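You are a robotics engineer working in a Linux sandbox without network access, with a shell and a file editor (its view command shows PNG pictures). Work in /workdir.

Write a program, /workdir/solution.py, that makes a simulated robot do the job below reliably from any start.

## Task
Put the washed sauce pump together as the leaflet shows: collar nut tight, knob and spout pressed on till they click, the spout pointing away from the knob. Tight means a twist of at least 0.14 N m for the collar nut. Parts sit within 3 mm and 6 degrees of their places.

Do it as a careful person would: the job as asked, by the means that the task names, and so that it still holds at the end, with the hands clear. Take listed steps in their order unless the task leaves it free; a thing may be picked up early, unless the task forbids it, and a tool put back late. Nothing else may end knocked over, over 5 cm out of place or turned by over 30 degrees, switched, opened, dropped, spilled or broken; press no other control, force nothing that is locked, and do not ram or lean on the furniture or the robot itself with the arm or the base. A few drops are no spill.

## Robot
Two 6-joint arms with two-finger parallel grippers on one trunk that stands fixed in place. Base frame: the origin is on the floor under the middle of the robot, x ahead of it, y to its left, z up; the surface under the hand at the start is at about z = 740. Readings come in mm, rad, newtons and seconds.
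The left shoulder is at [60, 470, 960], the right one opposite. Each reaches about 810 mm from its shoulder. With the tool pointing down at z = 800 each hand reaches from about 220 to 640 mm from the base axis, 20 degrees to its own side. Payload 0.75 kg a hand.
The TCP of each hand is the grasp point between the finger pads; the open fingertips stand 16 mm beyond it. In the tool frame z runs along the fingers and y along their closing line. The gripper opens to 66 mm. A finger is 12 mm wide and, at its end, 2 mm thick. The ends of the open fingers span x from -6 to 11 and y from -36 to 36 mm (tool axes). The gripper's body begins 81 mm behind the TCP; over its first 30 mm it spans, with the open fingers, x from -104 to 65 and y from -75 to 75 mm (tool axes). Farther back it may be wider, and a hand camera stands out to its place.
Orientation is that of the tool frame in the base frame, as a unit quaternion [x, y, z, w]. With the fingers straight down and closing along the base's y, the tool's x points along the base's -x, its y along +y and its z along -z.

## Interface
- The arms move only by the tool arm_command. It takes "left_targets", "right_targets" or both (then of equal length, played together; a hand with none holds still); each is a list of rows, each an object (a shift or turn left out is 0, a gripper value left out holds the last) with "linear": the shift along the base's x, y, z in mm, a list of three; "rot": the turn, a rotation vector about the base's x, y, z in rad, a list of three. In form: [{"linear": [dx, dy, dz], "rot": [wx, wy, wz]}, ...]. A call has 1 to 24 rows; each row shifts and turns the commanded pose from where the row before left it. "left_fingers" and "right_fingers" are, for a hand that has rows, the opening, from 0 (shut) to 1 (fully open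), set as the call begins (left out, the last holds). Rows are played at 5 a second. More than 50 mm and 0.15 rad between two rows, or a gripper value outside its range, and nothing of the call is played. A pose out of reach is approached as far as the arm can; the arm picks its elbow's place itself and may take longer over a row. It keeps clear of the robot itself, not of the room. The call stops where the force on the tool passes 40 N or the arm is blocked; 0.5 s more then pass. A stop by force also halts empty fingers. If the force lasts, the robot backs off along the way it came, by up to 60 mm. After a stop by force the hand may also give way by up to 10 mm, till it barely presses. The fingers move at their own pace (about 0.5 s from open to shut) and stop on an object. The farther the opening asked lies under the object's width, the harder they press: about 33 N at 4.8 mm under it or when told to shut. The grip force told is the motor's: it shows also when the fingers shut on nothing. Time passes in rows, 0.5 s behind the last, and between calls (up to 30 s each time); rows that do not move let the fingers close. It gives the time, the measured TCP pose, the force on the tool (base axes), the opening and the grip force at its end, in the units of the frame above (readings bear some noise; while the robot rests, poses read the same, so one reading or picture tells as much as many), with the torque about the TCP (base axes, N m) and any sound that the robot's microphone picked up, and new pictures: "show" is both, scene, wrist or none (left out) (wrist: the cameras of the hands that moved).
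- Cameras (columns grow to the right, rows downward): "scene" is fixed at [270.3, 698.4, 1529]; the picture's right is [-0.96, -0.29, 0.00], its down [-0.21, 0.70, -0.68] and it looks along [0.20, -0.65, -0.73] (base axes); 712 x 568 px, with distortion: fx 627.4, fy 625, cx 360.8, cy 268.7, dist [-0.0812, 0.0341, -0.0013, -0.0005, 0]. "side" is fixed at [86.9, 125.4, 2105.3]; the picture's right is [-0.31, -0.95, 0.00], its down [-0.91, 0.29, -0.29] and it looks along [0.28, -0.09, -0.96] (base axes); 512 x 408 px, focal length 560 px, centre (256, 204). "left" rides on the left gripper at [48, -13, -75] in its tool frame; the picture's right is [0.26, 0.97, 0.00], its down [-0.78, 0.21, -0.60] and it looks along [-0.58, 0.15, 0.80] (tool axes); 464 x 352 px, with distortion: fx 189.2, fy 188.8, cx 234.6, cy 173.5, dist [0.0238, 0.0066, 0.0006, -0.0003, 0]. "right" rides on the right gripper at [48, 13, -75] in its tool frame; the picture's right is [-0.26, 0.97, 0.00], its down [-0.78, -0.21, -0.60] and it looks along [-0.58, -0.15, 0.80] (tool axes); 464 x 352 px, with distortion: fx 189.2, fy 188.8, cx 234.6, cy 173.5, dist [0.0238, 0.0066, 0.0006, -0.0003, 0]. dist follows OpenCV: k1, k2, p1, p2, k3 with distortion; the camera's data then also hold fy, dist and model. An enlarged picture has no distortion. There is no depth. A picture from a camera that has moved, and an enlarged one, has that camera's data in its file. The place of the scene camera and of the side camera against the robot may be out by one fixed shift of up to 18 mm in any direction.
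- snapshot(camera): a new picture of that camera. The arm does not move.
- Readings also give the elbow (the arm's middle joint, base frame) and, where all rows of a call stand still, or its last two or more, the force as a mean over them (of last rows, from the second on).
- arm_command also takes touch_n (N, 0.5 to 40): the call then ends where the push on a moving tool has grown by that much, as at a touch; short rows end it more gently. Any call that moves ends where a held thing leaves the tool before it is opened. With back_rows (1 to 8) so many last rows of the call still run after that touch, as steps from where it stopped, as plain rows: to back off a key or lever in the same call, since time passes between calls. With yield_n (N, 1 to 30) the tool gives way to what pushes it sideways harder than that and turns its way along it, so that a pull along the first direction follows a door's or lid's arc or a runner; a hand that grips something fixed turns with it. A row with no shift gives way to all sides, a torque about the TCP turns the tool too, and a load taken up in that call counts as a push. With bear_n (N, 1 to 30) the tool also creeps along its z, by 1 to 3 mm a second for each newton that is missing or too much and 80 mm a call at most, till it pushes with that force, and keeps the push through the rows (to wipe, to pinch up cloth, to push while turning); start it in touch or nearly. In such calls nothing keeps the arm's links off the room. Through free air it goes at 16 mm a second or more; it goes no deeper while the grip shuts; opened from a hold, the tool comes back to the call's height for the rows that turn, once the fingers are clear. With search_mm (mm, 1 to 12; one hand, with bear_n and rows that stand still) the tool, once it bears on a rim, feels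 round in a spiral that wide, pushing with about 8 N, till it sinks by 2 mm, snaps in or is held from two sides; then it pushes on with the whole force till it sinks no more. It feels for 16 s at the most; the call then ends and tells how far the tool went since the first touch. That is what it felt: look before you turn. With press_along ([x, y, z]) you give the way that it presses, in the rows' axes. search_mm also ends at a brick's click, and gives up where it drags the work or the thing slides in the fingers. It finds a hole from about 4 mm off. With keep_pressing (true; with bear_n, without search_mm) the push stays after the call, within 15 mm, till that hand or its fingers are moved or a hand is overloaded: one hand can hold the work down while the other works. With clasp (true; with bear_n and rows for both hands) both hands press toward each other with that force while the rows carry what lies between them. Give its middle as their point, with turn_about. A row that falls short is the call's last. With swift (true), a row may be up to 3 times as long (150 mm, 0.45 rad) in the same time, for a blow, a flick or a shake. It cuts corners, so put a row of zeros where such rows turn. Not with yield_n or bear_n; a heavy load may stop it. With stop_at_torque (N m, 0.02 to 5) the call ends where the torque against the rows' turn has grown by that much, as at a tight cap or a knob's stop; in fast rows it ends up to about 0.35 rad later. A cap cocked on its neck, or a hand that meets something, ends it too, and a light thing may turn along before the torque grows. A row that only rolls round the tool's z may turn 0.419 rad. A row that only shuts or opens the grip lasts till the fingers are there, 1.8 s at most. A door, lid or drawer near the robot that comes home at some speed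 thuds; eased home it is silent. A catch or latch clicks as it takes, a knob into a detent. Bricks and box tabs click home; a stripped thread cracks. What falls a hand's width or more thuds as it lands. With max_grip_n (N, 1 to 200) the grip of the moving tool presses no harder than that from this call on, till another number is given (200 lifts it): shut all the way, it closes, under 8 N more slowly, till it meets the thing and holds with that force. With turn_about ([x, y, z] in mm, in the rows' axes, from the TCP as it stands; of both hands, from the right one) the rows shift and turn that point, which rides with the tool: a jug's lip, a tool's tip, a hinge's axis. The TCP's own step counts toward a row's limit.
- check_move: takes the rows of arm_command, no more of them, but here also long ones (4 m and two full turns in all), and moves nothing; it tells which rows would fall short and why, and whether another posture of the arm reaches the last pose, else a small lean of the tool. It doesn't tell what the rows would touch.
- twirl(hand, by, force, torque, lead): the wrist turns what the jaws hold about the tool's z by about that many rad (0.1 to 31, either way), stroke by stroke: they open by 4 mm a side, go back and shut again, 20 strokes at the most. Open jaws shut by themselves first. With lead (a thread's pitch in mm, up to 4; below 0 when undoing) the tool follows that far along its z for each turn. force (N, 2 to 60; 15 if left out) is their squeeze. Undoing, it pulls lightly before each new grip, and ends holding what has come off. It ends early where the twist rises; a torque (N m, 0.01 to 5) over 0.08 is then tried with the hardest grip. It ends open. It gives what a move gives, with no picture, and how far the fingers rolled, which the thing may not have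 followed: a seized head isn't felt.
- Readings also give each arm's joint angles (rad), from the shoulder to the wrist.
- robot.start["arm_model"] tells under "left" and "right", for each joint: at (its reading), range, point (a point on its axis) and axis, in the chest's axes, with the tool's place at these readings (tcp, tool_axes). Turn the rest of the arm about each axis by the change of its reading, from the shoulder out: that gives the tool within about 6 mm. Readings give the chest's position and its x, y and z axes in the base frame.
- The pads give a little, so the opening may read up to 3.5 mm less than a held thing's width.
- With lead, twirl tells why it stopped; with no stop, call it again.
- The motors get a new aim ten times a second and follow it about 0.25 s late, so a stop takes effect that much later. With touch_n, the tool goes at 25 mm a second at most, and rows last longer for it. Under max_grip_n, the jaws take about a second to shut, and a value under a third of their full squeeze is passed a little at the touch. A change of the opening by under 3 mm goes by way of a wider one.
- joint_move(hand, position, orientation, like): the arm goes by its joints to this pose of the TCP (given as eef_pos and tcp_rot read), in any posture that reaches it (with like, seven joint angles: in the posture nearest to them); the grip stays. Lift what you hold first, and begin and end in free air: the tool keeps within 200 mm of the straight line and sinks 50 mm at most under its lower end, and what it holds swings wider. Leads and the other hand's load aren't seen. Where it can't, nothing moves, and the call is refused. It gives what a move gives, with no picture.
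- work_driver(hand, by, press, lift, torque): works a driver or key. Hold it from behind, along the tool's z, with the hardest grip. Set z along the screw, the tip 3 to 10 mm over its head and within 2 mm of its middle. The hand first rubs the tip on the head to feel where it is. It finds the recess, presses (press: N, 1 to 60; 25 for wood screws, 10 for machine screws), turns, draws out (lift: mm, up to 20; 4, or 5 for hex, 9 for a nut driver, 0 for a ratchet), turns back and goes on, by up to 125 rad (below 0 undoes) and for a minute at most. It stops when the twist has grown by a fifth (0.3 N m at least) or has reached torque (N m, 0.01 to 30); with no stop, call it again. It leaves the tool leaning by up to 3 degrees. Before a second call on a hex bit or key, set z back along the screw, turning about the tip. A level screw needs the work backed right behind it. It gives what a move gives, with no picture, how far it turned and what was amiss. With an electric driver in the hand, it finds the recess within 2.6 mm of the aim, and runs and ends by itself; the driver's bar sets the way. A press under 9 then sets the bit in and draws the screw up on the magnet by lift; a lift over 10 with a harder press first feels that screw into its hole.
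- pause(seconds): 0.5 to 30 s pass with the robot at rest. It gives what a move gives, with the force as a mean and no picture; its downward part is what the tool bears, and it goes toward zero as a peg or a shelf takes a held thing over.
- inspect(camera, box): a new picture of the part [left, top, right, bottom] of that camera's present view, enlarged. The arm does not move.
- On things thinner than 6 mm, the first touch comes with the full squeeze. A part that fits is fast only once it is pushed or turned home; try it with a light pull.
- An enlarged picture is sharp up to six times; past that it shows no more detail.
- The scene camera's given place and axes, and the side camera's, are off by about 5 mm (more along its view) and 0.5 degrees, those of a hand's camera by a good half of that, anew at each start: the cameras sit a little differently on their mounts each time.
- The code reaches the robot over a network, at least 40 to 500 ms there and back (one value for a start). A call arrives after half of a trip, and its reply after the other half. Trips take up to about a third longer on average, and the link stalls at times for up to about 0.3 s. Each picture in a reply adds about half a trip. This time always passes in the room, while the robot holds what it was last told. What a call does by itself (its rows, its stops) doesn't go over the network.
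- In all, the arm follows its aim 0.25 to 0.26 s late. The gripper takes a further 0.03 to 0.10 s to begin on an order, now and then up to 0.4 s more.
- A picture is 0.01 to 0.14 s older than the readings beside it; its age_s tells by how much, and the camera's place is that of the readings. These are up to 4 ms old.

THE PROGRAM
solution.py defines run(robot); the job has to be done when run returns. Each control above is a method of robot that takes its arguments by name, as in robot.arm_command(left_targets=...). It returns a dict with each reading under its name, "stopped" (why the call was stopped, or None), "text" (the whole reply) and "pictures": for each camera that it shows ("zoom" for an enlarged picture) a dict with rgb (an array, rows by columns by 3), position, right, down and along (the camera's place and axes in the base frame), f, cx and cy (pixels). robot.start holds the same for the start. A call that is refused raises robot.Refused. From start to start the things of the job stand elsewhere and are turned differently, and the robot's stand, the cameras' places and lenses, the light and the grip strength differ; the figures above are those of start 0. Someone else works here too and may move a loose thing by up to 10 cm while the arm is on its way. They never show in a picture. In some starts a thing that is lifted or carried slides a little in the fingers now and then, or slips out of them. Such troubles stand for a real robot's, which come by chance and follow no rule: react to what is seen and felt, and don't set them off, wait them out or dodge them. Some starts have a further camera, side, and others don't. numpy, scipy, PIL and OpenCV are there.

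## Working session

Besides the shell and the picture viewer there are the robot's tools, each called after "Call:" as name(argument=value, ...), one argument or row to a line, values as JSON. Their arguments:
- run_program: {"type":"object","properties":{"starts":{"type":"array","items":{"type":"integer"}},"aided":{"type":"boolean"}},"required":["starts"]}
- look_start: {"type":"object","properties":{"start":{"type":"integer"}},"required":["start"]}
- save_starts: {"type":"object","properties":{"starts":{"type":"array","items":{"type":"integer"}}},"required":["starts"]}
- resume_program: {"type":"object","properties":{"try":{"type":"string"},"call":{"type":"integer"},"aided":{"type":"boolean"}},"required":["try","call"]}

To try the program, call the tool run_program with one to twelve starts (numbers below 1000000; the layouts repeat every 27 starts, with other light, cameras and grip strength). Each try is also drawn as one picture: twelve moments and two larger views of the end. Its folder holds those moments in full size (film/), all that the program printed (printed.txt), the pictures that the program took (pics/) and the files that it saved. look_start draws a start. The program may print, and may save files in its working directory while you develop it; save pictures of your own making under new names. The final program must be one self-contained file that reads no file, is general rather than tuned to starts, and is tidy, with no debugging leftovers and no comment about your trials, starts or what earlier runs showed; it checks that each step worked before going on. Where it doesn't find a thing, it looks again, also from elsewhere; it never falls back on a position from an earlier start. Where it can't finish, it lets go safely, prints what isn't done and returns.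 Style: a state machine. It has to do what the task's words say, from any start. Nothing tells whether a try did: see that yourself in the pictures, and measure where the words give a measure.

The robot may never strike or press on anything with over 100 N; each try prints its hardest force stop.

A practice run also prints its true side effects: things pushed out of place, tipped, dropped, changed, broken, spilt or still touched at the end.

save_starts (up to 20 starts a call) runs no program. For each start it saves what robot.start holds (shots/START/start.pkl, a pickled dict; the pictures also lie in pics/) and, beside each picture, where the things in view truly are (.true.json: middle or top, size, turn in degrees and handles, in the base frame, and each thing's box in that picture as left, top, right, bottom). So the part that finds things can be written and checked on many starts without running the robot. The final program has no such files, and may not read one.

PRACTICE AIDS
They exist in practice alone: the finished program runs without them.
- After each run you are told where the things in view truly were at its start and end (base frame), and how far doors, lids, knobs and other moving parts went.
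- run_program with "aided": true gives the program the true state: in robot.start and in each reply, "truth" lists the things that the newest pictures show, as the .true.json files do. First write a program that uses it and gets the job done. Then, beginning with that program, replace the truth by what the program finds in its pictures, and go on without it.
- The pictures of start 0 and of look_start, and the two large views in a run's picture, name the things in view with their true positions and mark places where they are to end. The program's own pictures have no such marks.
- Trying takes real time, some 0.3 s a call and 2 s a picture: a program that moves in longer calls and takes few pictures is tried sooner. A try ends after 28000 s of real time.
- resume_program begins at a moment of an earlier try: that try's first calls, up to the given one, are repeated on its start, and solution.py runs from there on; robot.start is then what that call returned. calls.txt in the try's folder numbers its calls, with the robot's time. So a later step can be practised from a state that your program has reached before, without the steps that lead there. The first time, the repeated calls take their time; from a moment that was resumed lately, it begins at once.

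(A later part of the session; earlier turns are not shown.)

```bash
cd /workdir && cat src/g_scene.py && cat src/f_parts.py | head -150
```

```text
# ---------------------------------------------------------------- finding things

FLAT = (50, 50, 0.3), (0.3, 0.3, 30)


def board_in(view):
    """The board's pose as one fixed view has it, or None."""
    r, g, b = cv2.blur(view.rgb, (5, 5)).transpose(2, 0, 1).astype(np.float32) + 3
    green = np.float32((g > 1.2 * r) & (g > 1.13 * b))
    board, best = Thing(BOARD), 0.35
    cells = grid(np.arange(-400, 400, 4), np.arange(-700, 700, 4), [0]).reshape(200, 350, 3)
    for T in shift((500, 0, BOARD_TOP)) @ about(2, np.arange(-30, 31, 2) * DEG):
        seen = cv2.remap(green, view.project(apply(T, cells))[0].astype(np.float32), None, cv2.INTER_LINEAR)
        share = cv2.blur(cv2.blur(seen, (155, 71), borderType=cv2.BORDER_CONSTANT), (5, 5))
        if share.max() > best:
            best, board.T = share.max(), T @ shift(cells.reshape(-1, 3)[share.argmax()])
    if board.T is None:
        return None
    poses = hunt([view], [board], board, scatter(1500, (12, 12, 18), (0, 0, 2)), 3)
    return board.T if best_fit([view], [board], board, poses, spread(15, (0.7, 0.7, 3))) > 0.3 else None


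class Scene:
    """What stands on the table, and how to find it. Its frame is the board's mean place in the fixed views."""

    def __init__(self, views):
        told = {view.eye: T for view in views if (T := board_in(view)) is not None}
        if not told:
            raise Trouble("the draining board is not in sight")
        middle = np.mean(list(told.values()), 0)
        self.board = Thing(BOARD, shift(np.r_[middle[:2, 3], BOARD_TOP]) @ about(2, heading(middle[:, 0])))
        for eye, T in told.items():
            eye.T = self.board.T @ inv(T) @ eye.T
        self.leaflet, self.parts = Part("leaflet", LEAFLET, [0 * X]), make_parts()
        self.jar, self.lid, self.body, self.nut, self.knob, self.spout, self.plunger, self.spring = self.parts[:8]
        self.rings, self.balls = self.parts[8:10], self.parts[10:]

    @property
    def things(self):
        return [thing for thing in (self.board, self.leaflet, *self.parts) if thing.local is not None]

    @property
    def pump(self):
        return [thing for thing in self.things if thing.rides(self.jar)]

    def rattle(self):
        """How freely each part in the pump can move on what it rides on, from the bottom up."""
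        parts = sorted(self.pump[1:], key=lambda part: sum(part.rides(other) for other in self.parts))
        return {part: spread((1, 1, 0.1 if part.seated else 1), (2, 2, 1) if part is self.plunger else (0.1, 0.1, 1))
                for part in parts}

    def spots(self):
        """Points all over the table, the board and the jar where a part may lie."""
        spots = apply(self.board.T, grid(np.arange(-225, 280, 3), np.arange(-450, 451, 3), [TABLE - BOARD_TOP]))
        for thing, height in (self.board, 0), (self.jar, JAR_RIM + 3 if self.lid.seated else JAR_FLOOR):
            if thing.local is not None:
                spots[(abs(apply(inv(thing.T), spots)) < thing.shape.high)[:, :2].all(1), 2] = thing.T[2, 3] + height
        return spots

    def gaps(self, points, but=None):
        """How far points are from the table, the robot's trunk and the things."""
        gap = np.minimum(points[..., 2] - TABLE, np.maximum(*(points - TRUNK.high).T[::2]).T)
        for thing in self.things:
            if thing is not but:
                near = norm(points - thing.middle) < thing.shape.radius + 70
                near &= points[..., 2] < apply(thing.T, thing.shape.touch)[:, 2].max() + 70
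                gap[near] = np.minimum(gap[near], thing.distance(points[near]))
        return gap

    def unknown(self, points):
        """How deep (0 to 1) points are in the low space beside the board, where other things may lie."""
        return ramp(abs(apply(inv(self.board.T), points)[..., 1]), 340, 420) * ramp(points[..., 2], 880, 800)

    def drop(self, part, way, most):
        """Slides a part along a way till it rests on something, if that is within so many mm."""
        points = apply(part.T, part.shape.touch)
        under = [t for t in self.things if t is not part and t.middle[2] < part.middle[2] + 12
                 and t.distance(part.middle) < part.shape.radius + most and t in (self.board, self.lid)]
        above, below = -most, most
        while below - above > 0.4:
            t = (above + below) / 2
            moved = points + t * way
            free = min([moved[:, 2].min() - TABLE] + [thing.distance(moved).min() for thing in under]) > -0.3
            above, below = (t, below) if free else (above, t)
        if -most < above and below < most:
            part.T = shift(above * way) @ part.T

    def credit(self, views, part):
        """The evidence for a part, less if it would hang in the air or take up the room of another thing."""
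        points = apply(part.T, part.shape.touch)
        gap = self.gaps(points, part).min() * (not part.parent)
        near = [thing for thing in self.things[1:] if thing is not part and thing.distance(part.middle) < part.shape.radius]
        clash = gap < -7 or any(thing.distance(points).min() < -3 for thing in near)
        clash |= any(norm(thing.middle - part.middle) < 9 for thing in near if thing.shape.radius < 35 or not thing.seated)
        return evidence(views, part)[0] - 0.18 * ramp(abs(gap), 2, 8) - 0.5 * clash

    def fit_loose(self, views, part, T, mm=4):
        """Fits a part that lies near this pose, level or leaning on something, and gives the evidence for it."""
        part.T, results = T, []
        views = [view for view in views if view.frames(apply(T, part.shape.touch)).mean() > 0.15]
        if not views:
            return 0
        scale = max(view.scale(part.middle) for view in views)
        main = max(views, key=lambda view: view.sees(apply(T, part.shape.touch[::10])).sum())
        sight = unit(part.middle - main.eye.T[:3, 3])
        for lean in 7, 0.5:
            if lean < 1:
                up = min((part.T[:3, :3] @ stand[2, :3] for stand in part.stands), key=lambda up: angle(up, Z))
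                part.T = turn(swing(up, Z), part.middle) @ part.T
            self.drop(part, sight, 22)
            steps = steps_at(part.T, shift(part.middle), scatter(400, (mm, mm, 0), (lean, lean, 6)))
            part.T, mm = hunt(views, [part], part, steps, max(3, round(scale)), 1)[0], 2
            for depth, reaches in (3, (6, 4)), (0.7, (3, 3)):
                self.drop(part, sight, 8 * (depth < 1))
                known = spread_at(part.T, shift(part.middle), (3, 3, depth), (lean, lean, 8))
                fit(views, [part], {part: known}, [round(r * max(1, scale / 2)) for r in reaches], 200)
            results.append((self.credit(views, part) - 0.005 * lean, part.T))
        score, part.T = max(results, key=lambda r: r[0])
        return score

    def guesses(self, view, part, spots):
        """Likely poses of a part on these spots, level or leaning off an edge of the board."""
        coarse, which = np.unique((spots[:, :2] // 12) @ (1, 1000), return_index=True, return_inverse=True)[1:]
        in_sight = view.sees(spots[coarse] + 25 * Z) | view.sees(spots[coarse] + 0.8 * part.shape.high * Z)
        spots = spots[in_sight[which] & view.frames(spots)]
        ways = [(part.rests, spots)]
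        for out in (X, -X, Y, -Y) * (part.shape is not BALL):
            at = apply(inv(self.board.T), spots)
            beyond = at @ out - abs(out) @ BOARD.high
            band = spots[(abs(beyond - 8) < 0.6 * part.shape.radius) & (abs(at) < BOARD.high + 30).all(1)]
            lean = turn(self.board.T[:3, :3] @ np.cross(Z, out) * min(17, 800 / part.shape.radius) * DEG)
            ways.append((lean @ part.rests, np.c_[band[:, :2], np.full(len(band), TABLE + 8)]))
        return distinct([f for rests, at in ways if len(at) for f in likely_poses(view, part.shape, rests, at)], 7)

    def fit_closely(self, view, part):
        """Fits a part in a close view, which also tells apart the ways round that look alike from afar."""

        def weigh(bonus):
            score = self.credit([view], part)
            results.append((explained([view], part) + 20 * score + bonus, score, part.T))

        results, scale, is_round = [], view.scale(part.middle), len(part.twins) > 1
        starts = [part.T, *(part.T @ flip for flip in part.alike)] + [shift(part.middle - part.shape.middle)] * is_round
        for start in starts:
            part.T, middle = start, shift(apply(start, part.shape.middle))
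            ranges = [(6, (18, 18, 0))] if is_round else [(5, (5, 5, 12)), ((20, 20, 1), (0, 0, 55))]
            steps = steps_at(start, middle, np.vstack([scatter(6000, *limits) for limits in ranges]))
            for part.T in [start] + hunt([view], [part], part, steps, max(3, round(1.3 * scale)), 2):
                track([view], [part], part, shift(part.middle), 1.2, 3.5, 800)
                weigh(2 * (start is starts[0]))
        for start in starts[0], max(results, key=lambda r: r[0])[2]:
            self.fit_loose([view], part, start, 5)
            weigh(4)
        _, score, part.T = max(results, key=lambda r: r[0])
        return score

    def screen(self, views):
        for view in views:
            view.screens = [t for t in view.screens if not isinstance(t, Part) and t is not self.board] + self.things

    def find(self, views, part, near=None, least=0.42):
        """Looks for a part where it was, then anywhere or near a point. Gives the evidence; with none, it has no pose."""

        def weigh(T, bonus=0.0):
            score = self.fit_loose(views, part, T) - 0.3 * ramp(evidence(views, part)[1], 0.8, 0.1) * (not bonus)
            doubt = 0.2 * sum(norm(part.middle - point) < 20 for point in part.not_at)
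            upset = 0.06 * (1 - part.T[2, 2]) * (part.shape.radius < 35)
            results.append((score + bonus - doubt - upset, score - doubt, part.T))
            return max(result[0] for result in results)

        results = [(least, 0, None)]
        self.screen(views)
        if part.local is None or part.parent or weigh(part.T, 0.15) < 0.8:
            part.parent = part.local = None
            spots = self.spots()
            spots = spots if near is None else spots[norm((spots - near)[:, :2]) < 130]
            self.screen(views)
            for rank, poses in enumerate(itertools.zip_longest(*[self.guesses(view, part, spots) for view in views])):
                if max(weigh(T) for T in poses if T is not None) > 0.85 - 0.06 * rank:
                    break
        _, score, part.local = max(results, key=lambda result: result[0])
        self.screen(views)
        return score

    def find_tumbled(self, views, part, score):
        """Looks for a part lying any way up on or against the jar. Gives the evidence, if that is better than it was."""
        tilts = [about(axis, tilt * DEG) for axis in (0, 1) for tilt in range(-105, 106, 15)]
        tilts = tilts if len(part.twins) == 1 else about(0, np.arange(0, 181, 15) * DEG)
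        rests, results = np.vstack([part.yawed(part.standing(R), 30) for R in tilts]), [(score, part.local)]
        around = apply(self.jar.T, grid(np.arange(-160, 161, 4), np.arange(-136, 137, 4), [0]))
        clearest = sorted(views, key=lambda view: -view.sees(around[::40] + 70 * Z).sum())[:4]
        for height, view in itertools.product((0, 100, 50), clearest):
            spots = around[view.frames(around + height * Z)] + height * Z
            for part.T in distinct(likely_poses(view, part.shape, rests, spots), 4) if len(spots) else ():
                for doubt in ((2, 2, 13), 7, 4000), (1.5, 2.5, 800):
                    track(views, [part], part, pose(view.eye.T[:3, :3], part.middle), *doubt)
                if (score := self.credit(views, part)) > 0.5:
                    results.append((score, part.T))
            score, part.local = max(results, key=lambda result: result[0])
            if score > 0.65:
                break
        self.screen(views)
        return score

    def find_pump(self, views):
        """Looks for the jar, with all that is in it, round where it was. Gives whether it was found."""
        jar, was = self.jar, self.jar.T
        poses = [was] + hunt(views, self.pump, jar, scatter(16000, (125, 125, 0), (0, 0, 45)), 7, 8)
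        if best_fit(views, self.pump, jar, poses, spread((20, 20, 2), (1, 1, 15)), (14, 9, 6, 4, 3)) < 0.45:
            jar.T = was
        return jar.T is not was

    def review(self, views, lost=None):
        """Makes sure where the parts are that aren't fitted yet. Gives the evidence for each, and from how many views."""
        self.screen(views)
        if self.jar.local is None:
            self.find(views, self.jar)
        else:
            self.find_pump(views)
        scores = {part: 0 for part in self.parts[1:] if not part.seated}
        for part in 2 * list(scores):
            was = part.parent, part.local
            if part.parent and (part.screwed_on or not self.find(views, part, self.jar.middle, 0.6)):
                part.parent, part.local = was
                scores[part] = self.credit(views, part) if part is self.lid else 1
            elif scores[part] < 0.6 and (part.local is None or evidence(views, part)[1] > 0.5):
                scores[part] = self.find(views, part)
        if lost and lost.shape is not BALL and scores[lost] < 0.6 and self.jar.local is not None:
            scores[lost] = self.find_tumbled(views, lost, scores[lost])
        return {part: (score, evidence(views, part)[1] if score else 0) for part, score in scores.items()}

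    def sits(self, views, part, seat, least=0.4):
        """Whether a part is down on its seat. If not, it has the pose where it was seen, or none."""
        part.local, results = seat, []
        home = part.T
        for handicap, height, mm, degrees, tries in ((0, 0, (1, 1, 0.5), (0.5, 0.5, 2), 300), (0.08, 0, (1, 1, 2.5), 3, 800),
                                                     (0.13, 15, (4, 4, 9), 6, 5000)):
            part.T = shift(height * Z) @ home
            results.append((track(views, [part], part, shift(part.middle), mm, degrees, tries) - handicap, part.local))
            if results[-1][0] > 0.75:
                break
        share, part.local = max(results, key=lambda r: r[0])
        if share < least:
            part.parent = part.local = None
            return False
        rise = apply(part.local - seat, part.shape.touch)[:, 2]
        if not -5.5 < rise.mean() < 3 or rise.max() > 5 or rise.min() < -7:
            return False
        part.local = shift(np.r_[part.local[:2, 3], seat[2, 3]]) @ about(2, heading(part.local[:, 0]))
        return True

    def lies_inside(self, view, part, mouth):
        """Whether a view down a tube shows a ball or the spring in it."""
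        if part.shape is BALL:
            inside = view.colour_at("red", mouth + grid(*[np.arange(-8, 8.1, 0.5)] * 2, [0])).mean() > 0.05
        else:
            inside = support([view], [part], 1.2) > 0.46
        if not inside:
            part.parent = part.local = None
        return inside

    def find_leaflet(self, views):
        self.leaflet.T = self.board.T @ shift((270, 0, TABLE - BOARD_TOP))
        poses = hunt(views, [self.leaflet], self.leaflet, scatter(12000, (85, 190, 0), (0, 0, 26)), 10, 8)
        if best_fit(views, [self.leaflet], self.leaflet, poses, spread(*FLAT), (20, 12, 7, 4)) < 0.4:
            self.leaflet.local = None
# ---------------------------------------------------------------- the parts and how they can be held

ALL_ROUND = round_z(24)
EITHER_END = np.vstack([ALL_ROUND, ALL_ROUND @ about(0, np.pi)])
PITCHES = about(1, np.arange(48) * 7.5 * DEG)
EVERY_WAY = (ALL_ROUND[:, None] @ PITCHES).reshape(-1, 4, 4)
SPARE, NEAR, FAR = 9, 22, 60


def barrier(value, easy, limit):
    """A cost that is nothing while the value is easy, 4 at its limit and steep beyond."""
    x = np.square(np.maximum((easy - value) / (easy - limit), 0))
    return x + 3 * x * x * x


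def hand_balls(opening):
    """Middles and radii of balls that fill the hand, the more amply the farther they are from the fingertips."""
    balls = np.vstack([(FINGER_BALLS + (0, opening / 2, 0, 0)) * (1, side, 1, 1) for side in (1, -1)] + [PALM_BALLS])
    return balls[:, :3], balls[:, 3] + 0.05 * (16 - balls[:, 2])


def backed(H, mm):
    """Hand poses drawn back along the fingers, and after a while upward too."""
    beyond = max(mm - NEAR, 0)
    return shift(0.6 * beyond * Z) @ H @ shift((0.5 * beyond - mm) * Z)


def hold(at, width, depth, ways=PITCHES, cost=0.0):
    """Grasps, turned in all these ways, that have a point of a part so deep past the TCP."""
    return [(grasp, width, cost) for grasp in shift(at) @ ways @ shift((-3, 0, -depth))]


class Part(Thing):
    """A loose thing.

    rests: the ways in which it lies on something flat (rotation vectors, degrees); the first few are steady.
    twins: the turns round its middle that leave it as it was. alike: those that leave it looking much the same.
    """

    def __init__(self, name, shape, rests, holds=(), twins=None, alike=(), steady=1, squeeze=200, weight=0,
                 slack=1.0, stir=2.0):
        super().__init__(shape, margin=1.5 if shape.envelope else 0.5)
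        self.name, self.squeeze, self.weight, self.steady, self.slack = name, squeeze, weight, steady, slack
        self.stir, self.seated, self.screwed_on, self.not_at = stir, False, False, []
        self.twins = round_z(1) if twins is None else shift(shape.middle) @ twins @ shift(-shape.middle)
        self.alike = [turn(way * DEG, shape.middle) for way in alike]
        self.stands = [self.standing(turn(rest * DEG)) for rest in rests]
        self.rests = np.vstack([self.yawed(T, 36 if shape.radius > 30 else 12) for T in self.stands])
        if holds:
            grasps, widths, costs = map(np.array, zip(*holds))
            for width in set(widths):
                middles, radii = hand_balls(width + SPARE)
                for mm in 0, 15:
                    some = (widths == width) & (costs < 8)
                    gaps = shape.distance(apply(backed(grasps[some], mm), middles)) - radii
                    costs[some] += barrier(gaps.min(1), 3.5, 0.5)
            self.grasps, self.widths, self.costs = grasps[costs < 8], widths[costs < 8], costs[costs < 8]

    def lose(self):
        """Forgets where the part is, and doubts that place from now on."""
        self.not_at.append(self.middle)
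        self.parent = self.local = None

    def standing(self, R):
        """The pose of the part, turned so, with its middle above the origin and its lowest point level with it."""
        return shift(np.r_[-apply(R, self.shape.middle)[:2], -apply(R, self.shape.touch)[:, 2].min()]) @ R

    def yawed(self, stand, n):
        return round_z(1 if len(self.twins) > 1 and abs(stand[2, 2]) > 0.99 else n) @ stand


def make_parts():
    up, lying, over = 0 * X, 90 * X, 180 * X
    across, along = (np.vstack(round_z(4)[k::2, None] @ PITCHES) for k in (1, 0))
    coarse = EVERY_WAY[::2]
    tabs = hold((-74, 0, 20.7), 4, 8, across) + hold((74, 0, 20.7), 4, 8, across)
    walls = [grasp for at, ways in ((-72.2 * X, across), (72.2 * X, across), (-47.2 * Y, along))
             for grasp in hold(at + (JAR_RIM - 8) * Z, 5.5, 6, ways)]
    tubes = [grasp for x, width in ((BARREL_X, 32), (OUTLET_X, 23)) for z, ways in ((102, EVERY_WAY), (65, coarse), (35, coarse))
             for grasp in hold((x, 0, z), width, 8, ways)]
    pipes = hold(28 * Z, 24, 10, EVERY_WAY) + hold(8 * Z, 16, 10, coarse, 1) + hold(44 * Z, 12, 11, coarse, 2)
    pipes += hold((30, 0, 60), 12, 11.5, about(1, np.pi / 2) @ coarse, 1)
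    rod = hold(72 * Z, 10, 6) + hold(68 * Z, 10, 12, cost=0.5) + hold(30 * Z, 10, 11) + hold(7 * Z, 25, 9)
    rims = hold(8 * Z, 22, 12) + hold(11 * Z, 22, 12, cost=1.5)
    rims += [grasp for roll in about(0, np.array([-16, 16]) * DEG) for grasp in hold(8 * Z, 23, 13, roll @ PITCHES, 4)]
    return [Part("jar", JAR, [up], walls),
            Part("lid", LID, [up], tabs, alike=[180 * Z], weight=1.5, stir=0),
            Part("pump body", BODY, [up, 91 * X, -91 * X], tubes, alike=[180 * Z], steady=3, weight=2.5),
            Part("collar nut", NUT, [up, lying, over], hold(16 * Z, 45, 6) + hold(21 * Z, 45, 10, cost=1), ALL_ROUND, [over]),
            Part("knob", KNOB, [up, lying, over], hold(11.5 * Z, 36, 9) + hold(11.5 * Z, 36, 13, cost=1), ALL_ROUND, [over],
                 stir=1),
            Part("spout", SPOUT, [103 * X, -103 * X, 31 * Y], pipes, steady=2),
            Part("plunger", PLUNGER, [up, 96 * X], rod, ALL_ROUND, steady=2),
            Part("spring", SPRING, [up, lying], hold(33 * Z, 24, 8), EITHER_END, np.outer(range(60, 360, 60), Z),
                 squeeze=20),
            *[Part("ring", RING, [up, lying], rims, EITHER_END, squeeze=24, stir=0.5) for _ in range(2)],
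            *[Part("ball", BALL, [up], hold(0 * Z, 14, 10, round_z(1)) + hold(0 * Z, 14, 13, round_z(1), 1.5), EVERY_WAY,
                   squeeze=14, slack=2.0) for _ in range(2)]]
```

```bash
cd /workdir && cat src/j_job.py
```

```text
# ---------------------------------------------------------------- the job, as a state machine

Step = collections.namedtuple("Step", "part place seat")
MOST_TROUBLES, MOST_STATES, MOST_TUGS, MOST_TURNED = 9, 120, 5, 6 * 2 * np.pi
# Where on the board the hands look, from how high, and what evidence from how many views spares them that.
OUTLOOKS = (-20, 150, 320, 0.6, 1.2), (130, 60, 240, 0.5, 0), (-130, 270, 260, 0.45, 0), (110, 280, 260, 0, 0)


def leaflet_steps(s):
    """The leaflet's steps: each part, where it is let go, and where it then sits on that place's base."""
    barrel, outlet, tip = np.array([BARREL_X, 0, MOUTH]), np.array([OUTLET_X, 0, MOUTH]), 94 * Z

    def step(part, base, at, heights, seat, first=(), play=6.5):
        stages = [*first, *[(base, at, height) for height in heights]]
        return Step(part, Place(base, stages, play=play, pressed=part in (s.knob, s.spout)), shift(at + seat * Z))

    return [step(s.body, s.jar, JAR_FLOOR * Z, (22, -1), 0, [(s.jar, JAR_RIM * Z, 8)]),
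            step(s.lid, s.body, (JAR_RIM - JAR_FLOOR - LID_SKIRT) * Z, (31, -2), 0, play=14),
            step(s.balls[0], s.body, barrel, (13, 11), -88),
            step(s.balls[1], s.body, outlet, (13, 11), -34),
            step(s.spring, s.body, barrel, (6, -18), -86, play=9),
            step(s.plunger, s.body, barrel, (6, -33), -41, play=15),
            step(s.nut, s.body, barrel, (6, -14), -12, [(s.plunger, tip, 4), (s.plunger, tip, -17)]),
            *[step(ring, s.plunger, tip, (6, -24), seat, play=12) for ring, seat in zip(s.rings, (-47, -35))],
            step(s.knob, s.plunger, tip, (6, -12), -12, play=9),
            step(s.spout, s.body, outlet, (6, -18), -18, play=9)]


class Job:
    """Each state does its work and gives the next state. Whatever goes wrong leads to recover."""

    def __init__(self, robot):
        pictures = robot.start["pictures"]
        self.cameras = [Camera(robot, name, Thing(None, told_pose(pictures[name])))
                        for name in ("scene", "side") if name in pictures]
        self.arms = [Worker(robot, name, self.cameras[0].first) for name in ("left", "right")]
        self.arms[0].mate, self.arms[1].mate = self.arms[::-1]
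        self.scene = self.views = self.steps = self.route = self.pick = self.arm = self.place = self.twin = self.stroke = None
        self.troubles, self.states, self.fumbles, self.tugs, self.turned, self.twists = [], 0, 0, [], 0, []
        self.state, self.lowered, self.askew = self.survey, False, 0

    @property
    def part(self):
        return self.steps[0].part

    @property
    def latched(self):
        """Whether the part has clicked home. To pull at it then would lift the whole pump."""
        return self.steps[0].place.pressed and any(arm.clicked for arm in self.arms)

    @property
    def spent(self):
        return len(self.troubles) >= MOST_TROUBLES or self.states >= MOST_STATES

    def advance(self):
        self.states += 1
        try:
            self.state = self.state()
        except Exception as trouble:
            self.troubles.append(trouble)
            self.state = self.recover if len(self.troubles) < MOST_TROUBLES + 3 else self.finish

    def use(self, arm):
        """Parks all arms but this one."""
        for other in self.arms:
            if other is not arm:
                other.park()
        self.arm = arm

    def survey(self):
        """Looks the table over with the fixed cameras."""
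        self.use(None)
        table = grid((250, 760), (-480, 480), (TABLE, TABLE + 60))
        limbs = [limb for arm in self.arms for limb in arm.limbs(arm.q)]
        self.views = [camera.mosaic(table, 0.8, limbs) for camera in self.cameras]
        if not self.scene:
            self.scene = self.arms[0].scene = self.arms[1].scene = Scene(self.views)
            self.scene.find_leaflet(self.views)
            self.steps = leaflet_steps(self.scene)
        return self.search

    def search(self):
        """Finds the parts. As long as one is missing or in doubt, the hands look from further places."""
        scene, views, self.views = self.scene, self.views, None
        lost = self.part if self.troubles else None
        found = scene.review(views, lost)
        for x, y, height, enough, often in OUTLOOKS:
            wanted = [found[lost]] if lost else found.values()
            if scene.jar.local is not None and all(score > enough and shown > often for score, shown in wanted):
                break
            for arm in self.arms:
                self.use(arm)
                views.append(arm.overview(apply(scene.board.T, np.array([x, -arm.side * y, 0])), height))
            found = scene.review(views, lost)
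        if self.part.local is None and self.place is self.steps[0].place:
            self.place = None
            return self.check
        for part in scene.jar, self.part:
            if part.local is None:
                raise Trouble(f"the {part.name} is nowhere to be seen")
        return self.make_room

    def make_room(self):
        """Sees whether the jar stands in the way of a part."""
        scene = self.scene
        if not scene.body.rides(scene.jar) and scene.jar.T[1, 0] > 0:
            scene.jar.T = scene.jar.T @ about(2, np.pi)
        if len(self.tugs) < MOST_TUGS and (tug := best_tug(scene, self.arms, self.steps)):
            self.tugs.append(tug)
            return self.tug
        return self.plan

    def tug(self):
        """Slides the jar along the board."""
        handle, pick, way = self.tugs[-1]
        arm, jar = pick.arm, self.scene.jar
        self.use(arm)
        arm.go_to_pump(backed(handle.T @ pick.grasp, FAR), pick.width + 16)
        arm.take_hold(handle, pick)
        jar.T = shift(way) @ jar.T
        arm.drag(way)
        arm.grip(pick.width + 16)
        arm.back_off()
        return self.survey

    def plan(self):
        """Chooses the hand and the grasp for the next part."""
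        scene = self.scene
        if self.spent:
            return self.finish
        if self.latched:
            return self.check
        if self.part.local is None:
            return self.survey
        if self.part.screwed_on:
            return self.screw
        for spots in 6, 24:
            self.route = Route(scene, self.arms, self.part, self.steps[0].place, self.perches(), spots)
            self.pick = self.route.first()
            if self.pick.cost < 14:
                break
        if self.pick.cost > HOPELESS:
            self.part.lose()
            raise Trouble(f"neither hand can get at the {self.part.name}")
        return self.approach

    def perches(self):
        """Places on the outlet where a part can wait to be taken anew."""
        body, outlet, top = self.scene.body, np.array([OUTLET_X, 0, MOUTH]), self.part.shape.high[2]
        if self.part.shape is SPOUT:
            stages = [(body, outlet, 6), (body, outlet, -12)]
            return [Place(body, stages, yaw, sinks=5) for yaw in about(2, np.r_[-120:121:30, -15, 15] * DEG)]
        if self.part.shape in (KNOB, NUT):
            return [Place(body, [(body, outlet, top + 7), (body, outlet, top)], about(0, np.pi))]
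        return []

    def approach(self):
        """Takes the hand near the part and has a close look at it."""
        scene, part, pick = self.scene, self.part, self.pick
        self.use(pick.arm)
        H, was = part.T @ pick.twin @ pick.grasp, part.middle
        if part.parent:
            self.arm.go_to_pump(backed(H, FAR), pick.width + 16)
            return self.take
        view = self.arm.travel(backed(H, FAR), pick.width + 16)
        if scene.fit_closely(self.arm.look_at(part, border=18), part) < 0.46:
            part.lose()
            if not scene.find([view], part, was, 0.55):
                raise Trouble(f"the {part.name} is not where it was")
            return self.plan
        self.pick = pick = self.route.first(self.arm)
        change = step_to(self.arm.hand.T, backed(part.T @ pick.twin @ pick.grasp, FAR))
        if pick.cost > HOPELESS or self.spent:
            return self.plan
        return self.take if pick.arm is self.arm and norm(change[:3]) < 30 and norm(change[3:]) < 0.4 else self.approach

    def take(self):
        self.arm.take_hold(self.part, self.pick)
        if self.latched:
            raise Trouble(f"the {self.part.name} has latched where it was only to wait")
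        self.place, self.lowered, self.fumbles = None, False, 0
        self.arm.lift(self.part, self.pick)
        self.part.not_at.clear()
        return self.carry

    def carry(self):
        """Takes the part over the place where it is to go next."""
        arm, scene = self.arm, self.scene
        self.place, self.twin = self.route.next_place(arm, aside=self.fumbles > 1 or self.spent)
        above = shift(20 * Z) @ self.place.pose(0) @ self.twin @ inv(self.part.local)
        if norm((above - arm.hand.T)[:2, 3]) > 40:
            self.use(arm)
        arm.see_held(arm.travel(above), 0.6)
        if self.place.base is not scene.board:
            arm.mate.watch(self.place.point(0))
            arm.gauge(*self.place.stages[0][:2], 4)
        miss = step_to(self.part.T, self.place.pose(0) @ self.twin)
        return self.carry if (norm(miss[:2]) > 20 or norm(miss[3:]) > 0.2) and not self.spent else self.put

    def put(self):
        """Lines the part up, lowers it, presses it home where it has to click, and lets go."""
        arm, place, on_board = self.arm, self.place, self.place.base is self.scene.board
        place.cost += 10 * on_board
        for stage in range(len(place.stages) - 1):
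            if on_board:
                arm.settle(place.pose(stage) @ self.twin @ inv(self.part.local), 8 * Z, 3, 2)
            else:
                arm.line_up(place, stage, self.twin)
        arm.lower(place, self.twin)
        self.lowered = place is self.steps[0].place
        if place.pressed:
            arm.press()
        arm.let_go(None if on_board else place.base)
        self.part.T = shift(-place.sinks * Z) @ place.pose(-1)
        arm.back_off()
        return self.check if self.lowered else self.plan

    def both_views(self, part):
        """Close views of a part of the pump from both hands. If the pump looks wrong, the part may have caught higher up."""
        for part.local in part.local, shift(23 * Z) @ part.local:
            with contextlib.suppress(Trouble):
                for arm in self.arms:
                    if norm(arm.hand.T[:3, 3] - part.middle) > 190:
                        arm.watch(part.middle)
                return [arm.view_of_pump(part, border=30) for arm in self.arms]
        raise Trouble("the pump is not where it was")

    def look_into(self, mouth):
        """A close view down a tube, from the hand that gets above its mouth most easily."""
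        if norm((self.arm.eye.T[:3, 3] - mouth)[:2]) > 15:
            choices = {arm: vantage(self.scene, arm, mouth + 130 * Z, mouth) for arm in self.arms}
            self.use(min(choices, key=lambda arm: choices[arm][0] + 3 * (arm is not self.arm)))
            self.arm.go_to_pump(choices[self.arm][1], 40)
        view = self.arm.look_at(points=[mouth], border=45)
        self.arm.see_pump(view, 0.6)
        return view

    def check(self):
        """Sees whether the part sits in its place."""
        part, place, seat = self.steps[0]
        if self.latched and self.place:
            seat = seat @ self.place.turned
        part.parent, part.local = place.base, seat
        if part.shape in (BALL, SPRING):
            sits = self.scene.lies_inside(self.look_into(place.point(0)), part, place.point(0))
        else:
            sits = self.scene.sits(views := self.both_views(part), part, seat, 0.4 if self.lowered else 0.62)
        if place.pressed and (sits := self.latched):
            part.parent, part.local = place.base, seat
        if not sits:
            raise Trouble(f"the {part.name} doesn't sit in its place")
        if part.shape is SPOUT:
            track(views, [part], part, part.T, 0.5, (0.5, 0.5, 10), 1500)
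            self.askew = abs(heading(part.local[:, 0])) / DEG
        return self.screw if part.shape is NUT else self.next_step

    def screw(self):
        """Takes the hand that can best turn the nut to it."""
        scene, nut = self.scene, self.part
        nut.screwed_on = True
        arm, *self.stroke = best_stroke(scene, self.arms, nut, scene.body.T @ shift((BARREL_X, 0, NUT_HOME)))
        self.use(arm)
        arm.go_to_pump(backed(self.nut_axis() @ self.stroke[0], FAR), 62)
        arm.glide(backed(self.nut_axis() @ self.stroke[0], NEAR))
        return self.turn_nut

    def nut_axis(self):
        return pose(self.scene.body.T[:3, :3], self.scene.nut.T[:3, 3])

    def turn_nut(self):
        """One stroke: grips the nut, turns it as far as the hand goes or till it is tight, and opens."""
        arm, nut, (grasp, stroke) = self.arm, self.part, self.stroke
        if not arm.see_pump(arm.look_at(nut, border=30), 0.8):
            raise Trouble("the pump is not where it was")
        axis, turned, tight = self.nut_axis(), 0, False
        arm.settle(axis @ grasp, -8 * (axis @ grasp)[:3, 2], 1.5, 3)
        arm.grip(0, 20)
        if abs(arm.width - 44) > 4:
            raise Trouble(f"the fingers shut to {arm.width:.0f} mm on the collar nut")
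        arm.exerts[2] = -3
        while turned < stroke - 1e-3 and not tight:
            left = min(2.7 * 2 * np.pi - self.turned, (nut.local[2, 3] - NUT_HOME - 1.5) / THREAD * 2 * np.pi)
            step = min(np.clip(left, 8 * DEG, 60 * DEG), stroke - turned)
            arm.swing(axis, grasp, -turned, -turned - step, free=False)
            turned, self.turned = turned + step, self.turned + step
            nut.local = shift(-step / (2 * np.pi) * THREAD * Z) @ nut.local
            self.twists.append(arm.torque[2])
            tight = left < 60 * DEG and self.is_tight(axis)
        arm.exerts[2] = 0
        arm.glide(arm.hand.T, free=False)
        arm.grip(62)
        if tight or self.turned >= MOST_TURNED:
            arm.back_off()
            return self.check_nut
        clear = shift((15 + max((axis @ grasp - arm.hand.T)[2, 3], 0)) * Z)
        arm.glide(clear @ arm.hand.T, free=False)
        arm.swing(clear @ axis, grasp, -turned, 0)
        return self.turn_nut

    def last_twists(self):
        """The last two twists on the nut, less the arm's own friction."""
        return np.array(self.twists[-2:]) - np.quantile(self.twists, 0.4)

    def is_tight(self, axis):
        """Whether the twist has risen well past what is asked, or far enough to take the jar along."""
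        rise = self.last_twists()
        if rise[-1] > 0.1:
            self.arm.see_pump(self.arm.orient(), 2)
        dragged = -step_to(axis, self.nut_axis())[5] / DEG
        return rise.min() > 0.24 or (rise[-1] > 0.17 and dragged > 4) or dragged > 10

    def check_nut(self):
        """Sees whether the nut is home. Only a nut that never took the thread may be lifted and put on anew."""
        arm, nut, home = self.arm, self.part, shift((BARREL_X, 0, NUT_HOME))
        arm.see_pump(arm.orient(), 2)
        if self.scene.sits(self.both_views(nut), nut, home) and self.turned < MOST_TURNED:
            return self.next_step
        if nut.local is None:
            nut.parent, nut.local = self.scene.body, home
        elif self.turned >= MOST_TURNED and nut.local[2, 3] > NUT_HOME + 7:
            nut.screwed_on, self.turned, self.twists = False, 0, []
        raise Trouble("the collar nut doesn't go home")

    def next_step(self):
        self.steps.pop(0).part.seated = True
        self.troubles, self.states = [], 0
        for arm in self.arms:
            arm.clicked = False
        return self.make_room if self.steps else self.finish

    def recover(self):
        """Gets the hand clear, with the part if it still has it, and goes on from what is then seen."""
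        arm = self.arm
        if arm and not arm.parked:
            self.fumbles, arm.exerts = self.fumbles + 1, np.zeros(6)
            if arm.holds and self.fumbles < 4 and not self.latched:
                below = (self.place.pose(0) @ self.twin - self.part.T)[2, 3] if self.place else -15
                arm.glide(shift(np.clip(below + 15, 0, 110) * Z) @ arm.hand.T, free=False)
                return self.carry
            part, goal = arm.held, self.steps[0].place
            if part or arm.reply[arm.name + "_grasp_force"] > 3:
                arm.let_go()
            if part:
                over_goal = self.place is goal and norm((part.T - goal.pose(-1))[:2, 3]) < 15
                part.local, self.place = None, goal if over_goal else None
            arm.back_off()
            if part and self.place:
                return self.check
        return self.finish if self.spent else self.survey

    def finish(self):
        """Takes the hands clear and tells how far the job got."""
        for arm in self.arms:
                if arm.held:
                    arm.let_go()
                arm.park()
        if self.askew > 6:
            print(f"Not done: the spout has latched, but points {self.askew:.0f} degrees to one side.")
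        elif self.steps == []:
            print(f"The pump is put together: the collar nut took {self.last_twists().min():.2f} N m, knob and spout clicked.")
        else:
            left = ", ".join(step.part.name for step in self.steps) if self.steps else "all parts"
            print(f"Not fitted: {left}.", *(f"Last trouble: {trouble}." for trouble in self.troubles[-1:]))


def run(robot):
    job = Job(robot)
    while job.state:
        job.advance()
```

```bash
cd /workdir && cat src/i_hand.py
```

```text
# ---------------------------------------------------------------- what an arm does by sight

AROUND = np.r_[np.eye(3), -np.eye(3)]
# Postures to wait in: drawn up with the hand hanging, or folded flat.
HOMES = [np.array([way, *bends]) for bends in ((-0.9, 2.25, 0, 1.5, 0), (-1.5, 2.85, 0, 0.4, 0)) for way in (0.5, 0, -0.6, -1.2)]


class Worker(Arm):
    """An arm that looks through the camera on its hand."""

    def __init__(self, robot, name, fixed_view):
        super().__init__(robot, name)
        self.camera, self.scene, self.held, self.held_width = Camera(robot, name, self.eye), None, None, 0
        self.mate, self.post, self.parked, self.knows_fingers = None, None, False, False
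        table = grid(np.linspace(290, 710, 10), np.linspace(-420, 380, 16), [BOARD_TOP])
        self.home = max(HOMES, key=lambda q: fixed_view.sees(table, None, self.limbs(q)).mean() + 0.15 * q[1])

    def limbs(self, q):
        """The arm in a posture, as things that can stand in a camera's way."""
        _, upper, fore, *_, tool = self.links.frames(q)
        poses = upper, fore, tool, tool @ shift(25 * Y), tool @ shift(-25 * Y)
        return [Thing(shape, T, margin=12) for shape, T in zip(LIMBS, poses)]

    def gaps(self, points):
        """How far points are from this hand and its forearm."""
        elbow, wrist = (T[:3, 3] for T in self.links.frames(self.q)[2:4])
        forearm = norm(points[:, None] - np.linspace(elbow, wrist, 8)).min(1) - 45
        return np.min([forearm] + [part.distance(points) for part in (self.hand, *self.fingers)], 0)

    def park(self):
        self.post = None
        if not self.parked:
            if self.scene:
                self.follow(way_between(self.scene, self, self.home))
            self.jump(self.home)
        self.parked = True

    def travel(self, H, opening=None):
        """Takes the hand to a pose and sees where it is; first to a place above, while that is in much doubt."""
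        self.parked, self.post, q = False, None, self.links.joints(H)
        if np.trace(self.links.pose_doubt(q)[:3, :3]) > 12 ** 2:
            self.follow(way_between(self.scene, self, q + (0, -0.3, 0.2, 0, 0.1, 0)), opening=opening)
            self.orient()
        self.follow(way_between(self.scene, self, self.links.joints(H)), opening=opening)
        return self.orient()

    @property
    def screens(self):
        return self.fingers + self.scene.things + ([] if self.mate.parked else [self.mate.hand, *self.mate.fingers])

    def look_at(self, *things, points=(), border=12):
        points = np.vstack([apply(t.T, t.shape.touch) for t in things] + list(points))
        return (self.post or self.camera).close_up((points[:, None] + border * AROUND).reshape(-1, 3), self.screens)

    def find_fingers(self, view):
        """Learns how the camera sits on the hand."""
        poses = hunt([view], self.fingers, self.eye, scatter(1500, 7, 0), 2)
        self.knows_fingers = best_fit([view], self.fingers, self.eye, poses, spread(3, 0.3), (5, 4, 3, 3)) > 0.5

    def orient(self):
        """Takes a wide picture and learns from it where the hand is."""
        view, board = self.camera.whole(self.screens), self.scene.board
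        if not self.knows_fingers and not self.held:
            self.find_fingers(view)
        marks = [thing for thing in self.scene.things if thing not in (self.held, self.mate.held)]
        doubt, expected = self.links.pose_doubt(self.q), self.hand.T
        mm, degrees = np.sqrt(np.diag(doubt)).reshape(2, 3) / [[1], [DEG]]
        tries, cell = (8000, 6) if norm(degrees) > 3 else (1200, 3)
        steps = scatter(tries, np.minimum(2 * mm, 8), 2.7 * degrees)
        poses = [expected] + hunt([view], marks, self.hand, steps, cell, cell - 1)
        if best_fit([view], marks, self.hand, poses, inv(doubt), (2 * cell, cell + 1, 4, 3)) < 0.3:
            self.hand.T = expected
            return view
        loose = {thing: thing.T for thing in marks if thing is not board and not thing.parent}
        free = {self.hand: inv(doubt), **{thing: spread((2.5, 2.5, 1), (1, 1, 1.5)) for thing in loose}}
        left = fit([view], marks, free, (5, 4, 3, 3), 250)[:6, :6]
        self.links.learn(self.q, self.hand.T, left)
        for thing, T in loose.items():
            thing.T = T
        return view

    def overview(self, target, height):
        """A sharp view of the table round a target, from as nearly above it as the arm allows."""
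        toward, choices = unit((self.links.shoulder - target) * (0.5, 1, 0)), []
        for slant in 0.3, 0.55, 0.8, 1.1:
            cost, H = vantage(self.scene, self, target + height * (Z + slant * toward), target, 50)
            choices.append((cost + 12 * slant, H))
        self.travel(min(choices, key=lambda choice: choice[0])[1], 66)
        fingers = [Thing(finger.shape, finger.T, margin=finger.margin) for finger in self.fingers]
        view = self.camera.mosaic(target + 0.75 * height * ALL_ROUND[:, :3, 0], 0.9, fingers)
        view.eye = Thing(None, view.eye.T)
        return view

    @property
    def holds(self):
        return self.held is not None and self.width > 0.3 * self.held_width

    @property
    def pads(self):
        return self.hand.T @ shift((3, 0, 9))

    def see_held(self, view, much=1.0):
        """Fits the held part, which may have slid and turned between the fingers."""
        part, share = self.held, 1
        slips = [((6, 0.3, 6), (0.7, 22, 0.7))] + [((1.5, 0.6, 1.5), (9, 4, 9))] * (part.shape in (BODY, SPOUT))

        def follow(mm, degrees, tries=500):
            return track([view], [part], part, self.pads, mm, degrees, tries), part.T

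        if view.plain(part)[0] is view:
            share, T = follow(np.array([2, 0.6, 2]) * much, np.array([1.5, 5, 1.5]) * much)
        if share < 0.68:
            results = [(share + 0.065, T)]
            for slip in slips:
                part.T = T
                follow(*slip, 7000)
                results.append(follow((1.5, 0.6, 1.5), 2.5, 1000))
            share, part.T = max(results, key=lambda r: r[0])
        if share < 0.35 or not self.holds:
            raise Trouble(f"the {part.name} is not in the fingers as it should be")

    def see_pump(self, view, much=1.0):
        """Fits the jar with all that is in it, or else a watching eye to it. Gives False if it isn't where it was."""
        jar, pump = self.scene.jar, self.scene.pump
        if sum(elbow_room(line.pixels()[0]) @ line.border for line in outlines([view], pump, 250)) < 15:
            return True
        mover = view.eye if view.eye.rides(jar) else jar
        was, top, results = mover.T, jar.T @ shift(JAR_RIM * Z), []
        level = turn(np.clip(swing(jar.T[:3, 2], Z), -0.005, 0.005) * (mover is jar), top[:3, 3])
        for wide in 1, 3:
            mover.T = level @ was
            mm, degrees = np.array([(2.5 * wide, 2.5 * wide, 1.5 * wide), (0.4, 0.4, 1.5 * wide)]) * much
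            results.append((track([view], pump, mover, top, mm, degrees, 500 * wide ** 2) - 0.03 * wide, mover.T))
            if results[-1][0] > 0.57:
                break
        share, mover.T = max(results, key=lambda r: r[0])
        if share < 0.37:
            mover.T = was
            return False
        fit([view], pump, {mover: spread_at(mover.T, top, 1, 0.2), **self.scene.rattle()}, (5, 4, 3, 3), 300)
        return True

    def go_to_pump(self, H, opening):
        """Takes the hand to a pose near the pump, and finds the pump from there."""
        view = self.travel(H, opening)
        if not self.see_pump(view) and not self.scene.find_pump([view]):
            raise Trouble("the pump is not where it was")

    def watch(self, target):
        """Takes up a post beside the pump. From there on, the camera's place is reckoned from the pump."""
        if not self.post:
            self.go_to_pump(lookout(self.scene, self, self.mate, target), 66)
            self.post = Camera(self.robot, self.name, Thing(None, inv(self.scene.jar.T) @ self.eye.T, self.scene.jar))
            self.view_of_pump(*self.scene.pump)

    def view_of_pump(self, *things, **window):
        """A close view of some of the pump, which is fitted to it."""
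        view = self.look_at(*things, **window)
        if not self.see_pump(view, 0.6):
            self.post = None
            raise Trouble("the pump is not where it was")
        return view

    def gauge(self, thing, point, doubt):
        """Sees from both hands where the held part is against a point of the pump, ever more widely till the views agree.

        Gives how well they do: how plainly this hand sees the pump, and the other one the part, where they are reckoned.
        """
        part, jar, pump = self.held, self.scene.jar, self.scene.pump
        frame, near = shift(apply(thing.T, point)), apply(thing.T, point + 35 * AROUND)
        own, other = views = [self.look_at(part, points=near), self.mate.view_of_pump(part, points=near, border=8)]
        self.see_held(own, 0.4)
        things, results = pump + [part], []
        start = {mover: mover.local for mover in (*things, other.eye)}
        for handicap, mm in (0, doubt), (0.01, 4), (0.1, 14):
            restore(start)
            track(views, things, jar, frame, mm, np.array([0.15, 0.15, 0.4]) * min(mm, 4), int(max(700 * mm, 10 * mm ** 3)))
            if handicap:
                track(views, [part], part, self.pads, *((1.5, 5) if len(part.twins) == 1 else (2.5, 0.7)), 6000)
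            free = {jar: spread_at(jar.T, frame, 1.5, (0.3, 0.3, 1)), other.eye: spread_at(other.eye.T, frame, 0.5, 0.1),
                    part: spread_at(part.T, self.pads, (1.5, 0.7, 1.5), (1.5, 4, 1.5)), **self.scene.rattle()}
            fit(views, things, free, (7, 5, 4, 3), 300)
            shares = support([own], pump) or 1, (support([other], [part]) or 1) + 0.3 * (part.shape is BALL)
            results.append((min(shares) - handicap, {mover: mover.local for mover in start}))
            if results[-1][0] > 0.6:
                break
        agreement, best = max(results, key=lambda r: r[0])
        restore(best)
        return agreement

    def take_hold(self, part, pick):
        """Goes in from nearby and shuts the fingers on the part; gently on the pipe of a spout that might latch."""
        grasp, gently = pick.twin @ pick.grasp, part.shape is SPOUT and part.parent and pick.width < 20
        back, opening = -8 * (part.T @ grasp)[:3, 2], best_opening(self.scene, part, part.T @ grasp, pick.width)
        if abs(opening - self.width) > 2:
            self.grip(opening)
        self.settle(backed(part.T @ grasp, NEAR), back, 2.5, 3.5)
        if part.rides(self.scene.jar):
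            self.view_of_pump(part, border=30)
        elif track([self.look_at(part)], [part], part, shift(apply(part.T @ grasp, 8 * Z)), 1.5, 1) < 0.35:
            raise Trouble(f"the {part.name} is no longer in front of the hand")
        self.settle(part.T @ grasp, back, 1.6, 1.6)
        self.grip(0, 9 if gently else part.squeeze)
        if not max(pick.width - 6, 0.5) < self.width < pick.width + 4:
            raise Trouble(f"the fingers shut to {self.width:.0f} mm on the {part.name}")

    def lift(self, part, pick):
        """Lifts the part that the fingers have shut on. A gentle grip is made firm on the way up."""
        grasp, start = pick.twin @ pick.grasp, self.hand.T
        off = step_to(pose(), inv(self.hand.T) @ part.T @ grasp) * (1, 0, 1, 0, 1, 0 if part.shape is LID else 1)
        part.parent, part.local = self.hand, nudge(pose(), off) @ inv(pick.grasp if part.shape is BALL else grasp)
        self.held, self.held_width, self.exerts = part, self.width, np.r_[part.weight * Z, 0, 0, 0]
        if self.squeeze < part.squeeze:
            self.glide(shift(11 * Z) @ start)
        self.glide(shift(45 * Z) @ start, max_grip_n=part.squeeze)
        self.see_held(self.look_at(part))

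    def line_up(self, place, stage, twin):
        """Brings the held part over its place by sight."""
        part = self.held
        for attempt in range(7):
            self.settle(place.pose(stage) @ twin @ inv(part.local), 8 * Z, 0.9 * part.slack, 2.5)
            sure = self.gauge(*place.stages[stage][:2], 1.2) > 0.3
            miss = step_to(part.T @ inv(twin), place.pose(stage))
            if sure and norm(miss[:2]) < part.slack + 0.15 * attempt and norm(miss[3:]) < (2 + 0.4 * attempt) * DEG:
                return
            if norm(miss[3:]) > 12 * DEG:
                break
        raise Trouble(f"the {part.name} can't be lined up")

    def lower(self, place, twin):
        """Takes the held part down to where it is let go. Where it catches on a rim, it is stirred till it slips over."""
        part, self.clicked = self.held, False
        goal = place.pose(-1) @ twin @ inv(part.local)
        rim = (place.pose(-2) - place.pose(-1))[2, 3] - 6

        def height():
            return (self.hand.T - goal)[2, 3]

        def stir(radii, heights):
            ways = about(2, np.arange(len(radii)))[:, :3, 0]
            self.glide(*[shift(r * way + z * Z) @ goal for r, way, z in zip(radii, ways, heights)], pace=6, free=False)

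        def work_down(to):
            for radius in 2.5, 3.5, 5:
                if height() > to and place.base is not self.scene.board:
                    stir(radius * np.sin(np.linspace(0, np.pi, 22)), height() - np.linspace(-2, 7, 22))
            if height() > to:
                raise Trouble(f"the {part.name} doesn't go in")

        if rim > 8:
            stir(part.stir * np.r_[0, 0, 0, 0.3, 0.6, [1] * 6, 0.5, 0], rim - np.minimum(np.arange(13) - 1, 8))
            work_down(rim - 3)
        self.exerts = np.zeros(6)
        self.glide(goal, pace=4, free=False)
        if self.width > 1.3 * self.held_width:
            raise Trouble(f"the {part.name} has caught and pries the fingers open")
        work_down(place.play)

    def drag(self, way):
        """Pulls what the fingers hold so far along the table, aiming beyond by as much as the arm gives."""
        goal, beyond = shift(way) @ self.hand.T, np.zeros(3)
        for _ in range(3):
            self.glide(shift(beyond) @ goal, pace=6, free=False)
            beyond = np.clip(beyond + (goal - self.hand.T)[:3, 3] * (1, 1, 0), -28, 28)
        self.glide(self.hand.T, free=False)

    def press(self):
        """Presses the held part down ever harder till it clicks. The fingers may be in the way: then they hold higher."""

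        def push(force):
            self.exerts[2] = -force
            self.glide(shift((self.hand.T - H)[2, 3] * Z) @ H, free=False)

        for most in 24, 36, 45:
            H = self.hand.T
            with contextlib.suppress(Trouble):
                while not self.clicked and -self.exerts[2] < most and norm(self.force) < 34:
                    push(4 - self.exerts[2])
            push(-self.exerts[2] / 3)
            push(0)
            if self.clicked:
                return
            T = self.held.T
            self.grip(self.width + 8)
            self.settle(shift(2.5 * Z) @ H, 6 * Z, 1.5, 1)
            self.grip(0)
            self.held.T = T
        raise Trouble(f"the {self.held.name} doesn't click")

    def swing(self, axis, grasp, first, last, **options):
        """Takes the hand round the z axis of a pose, from one angle to another."""
        angles = np.linspace(first, last, int(abs(last - first) / 0.13) + 2)[1:]
        self.glide(*(axis @ about(2, angles) @ grasp), pace=45, **options)

    def let_go(self, base=None):
        part, self.held, self.exerts = self.held, None, np.zeros(6)
        self.grip(best_opening(self.scene, part, self.hand.T, self.width + 1.5))
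        if part:
            part.attach(base)

    def back_off(self):
        self.glide(backed(self.hand.T, NEAR), backed(self.hand.T, FAR), pace=15)
```

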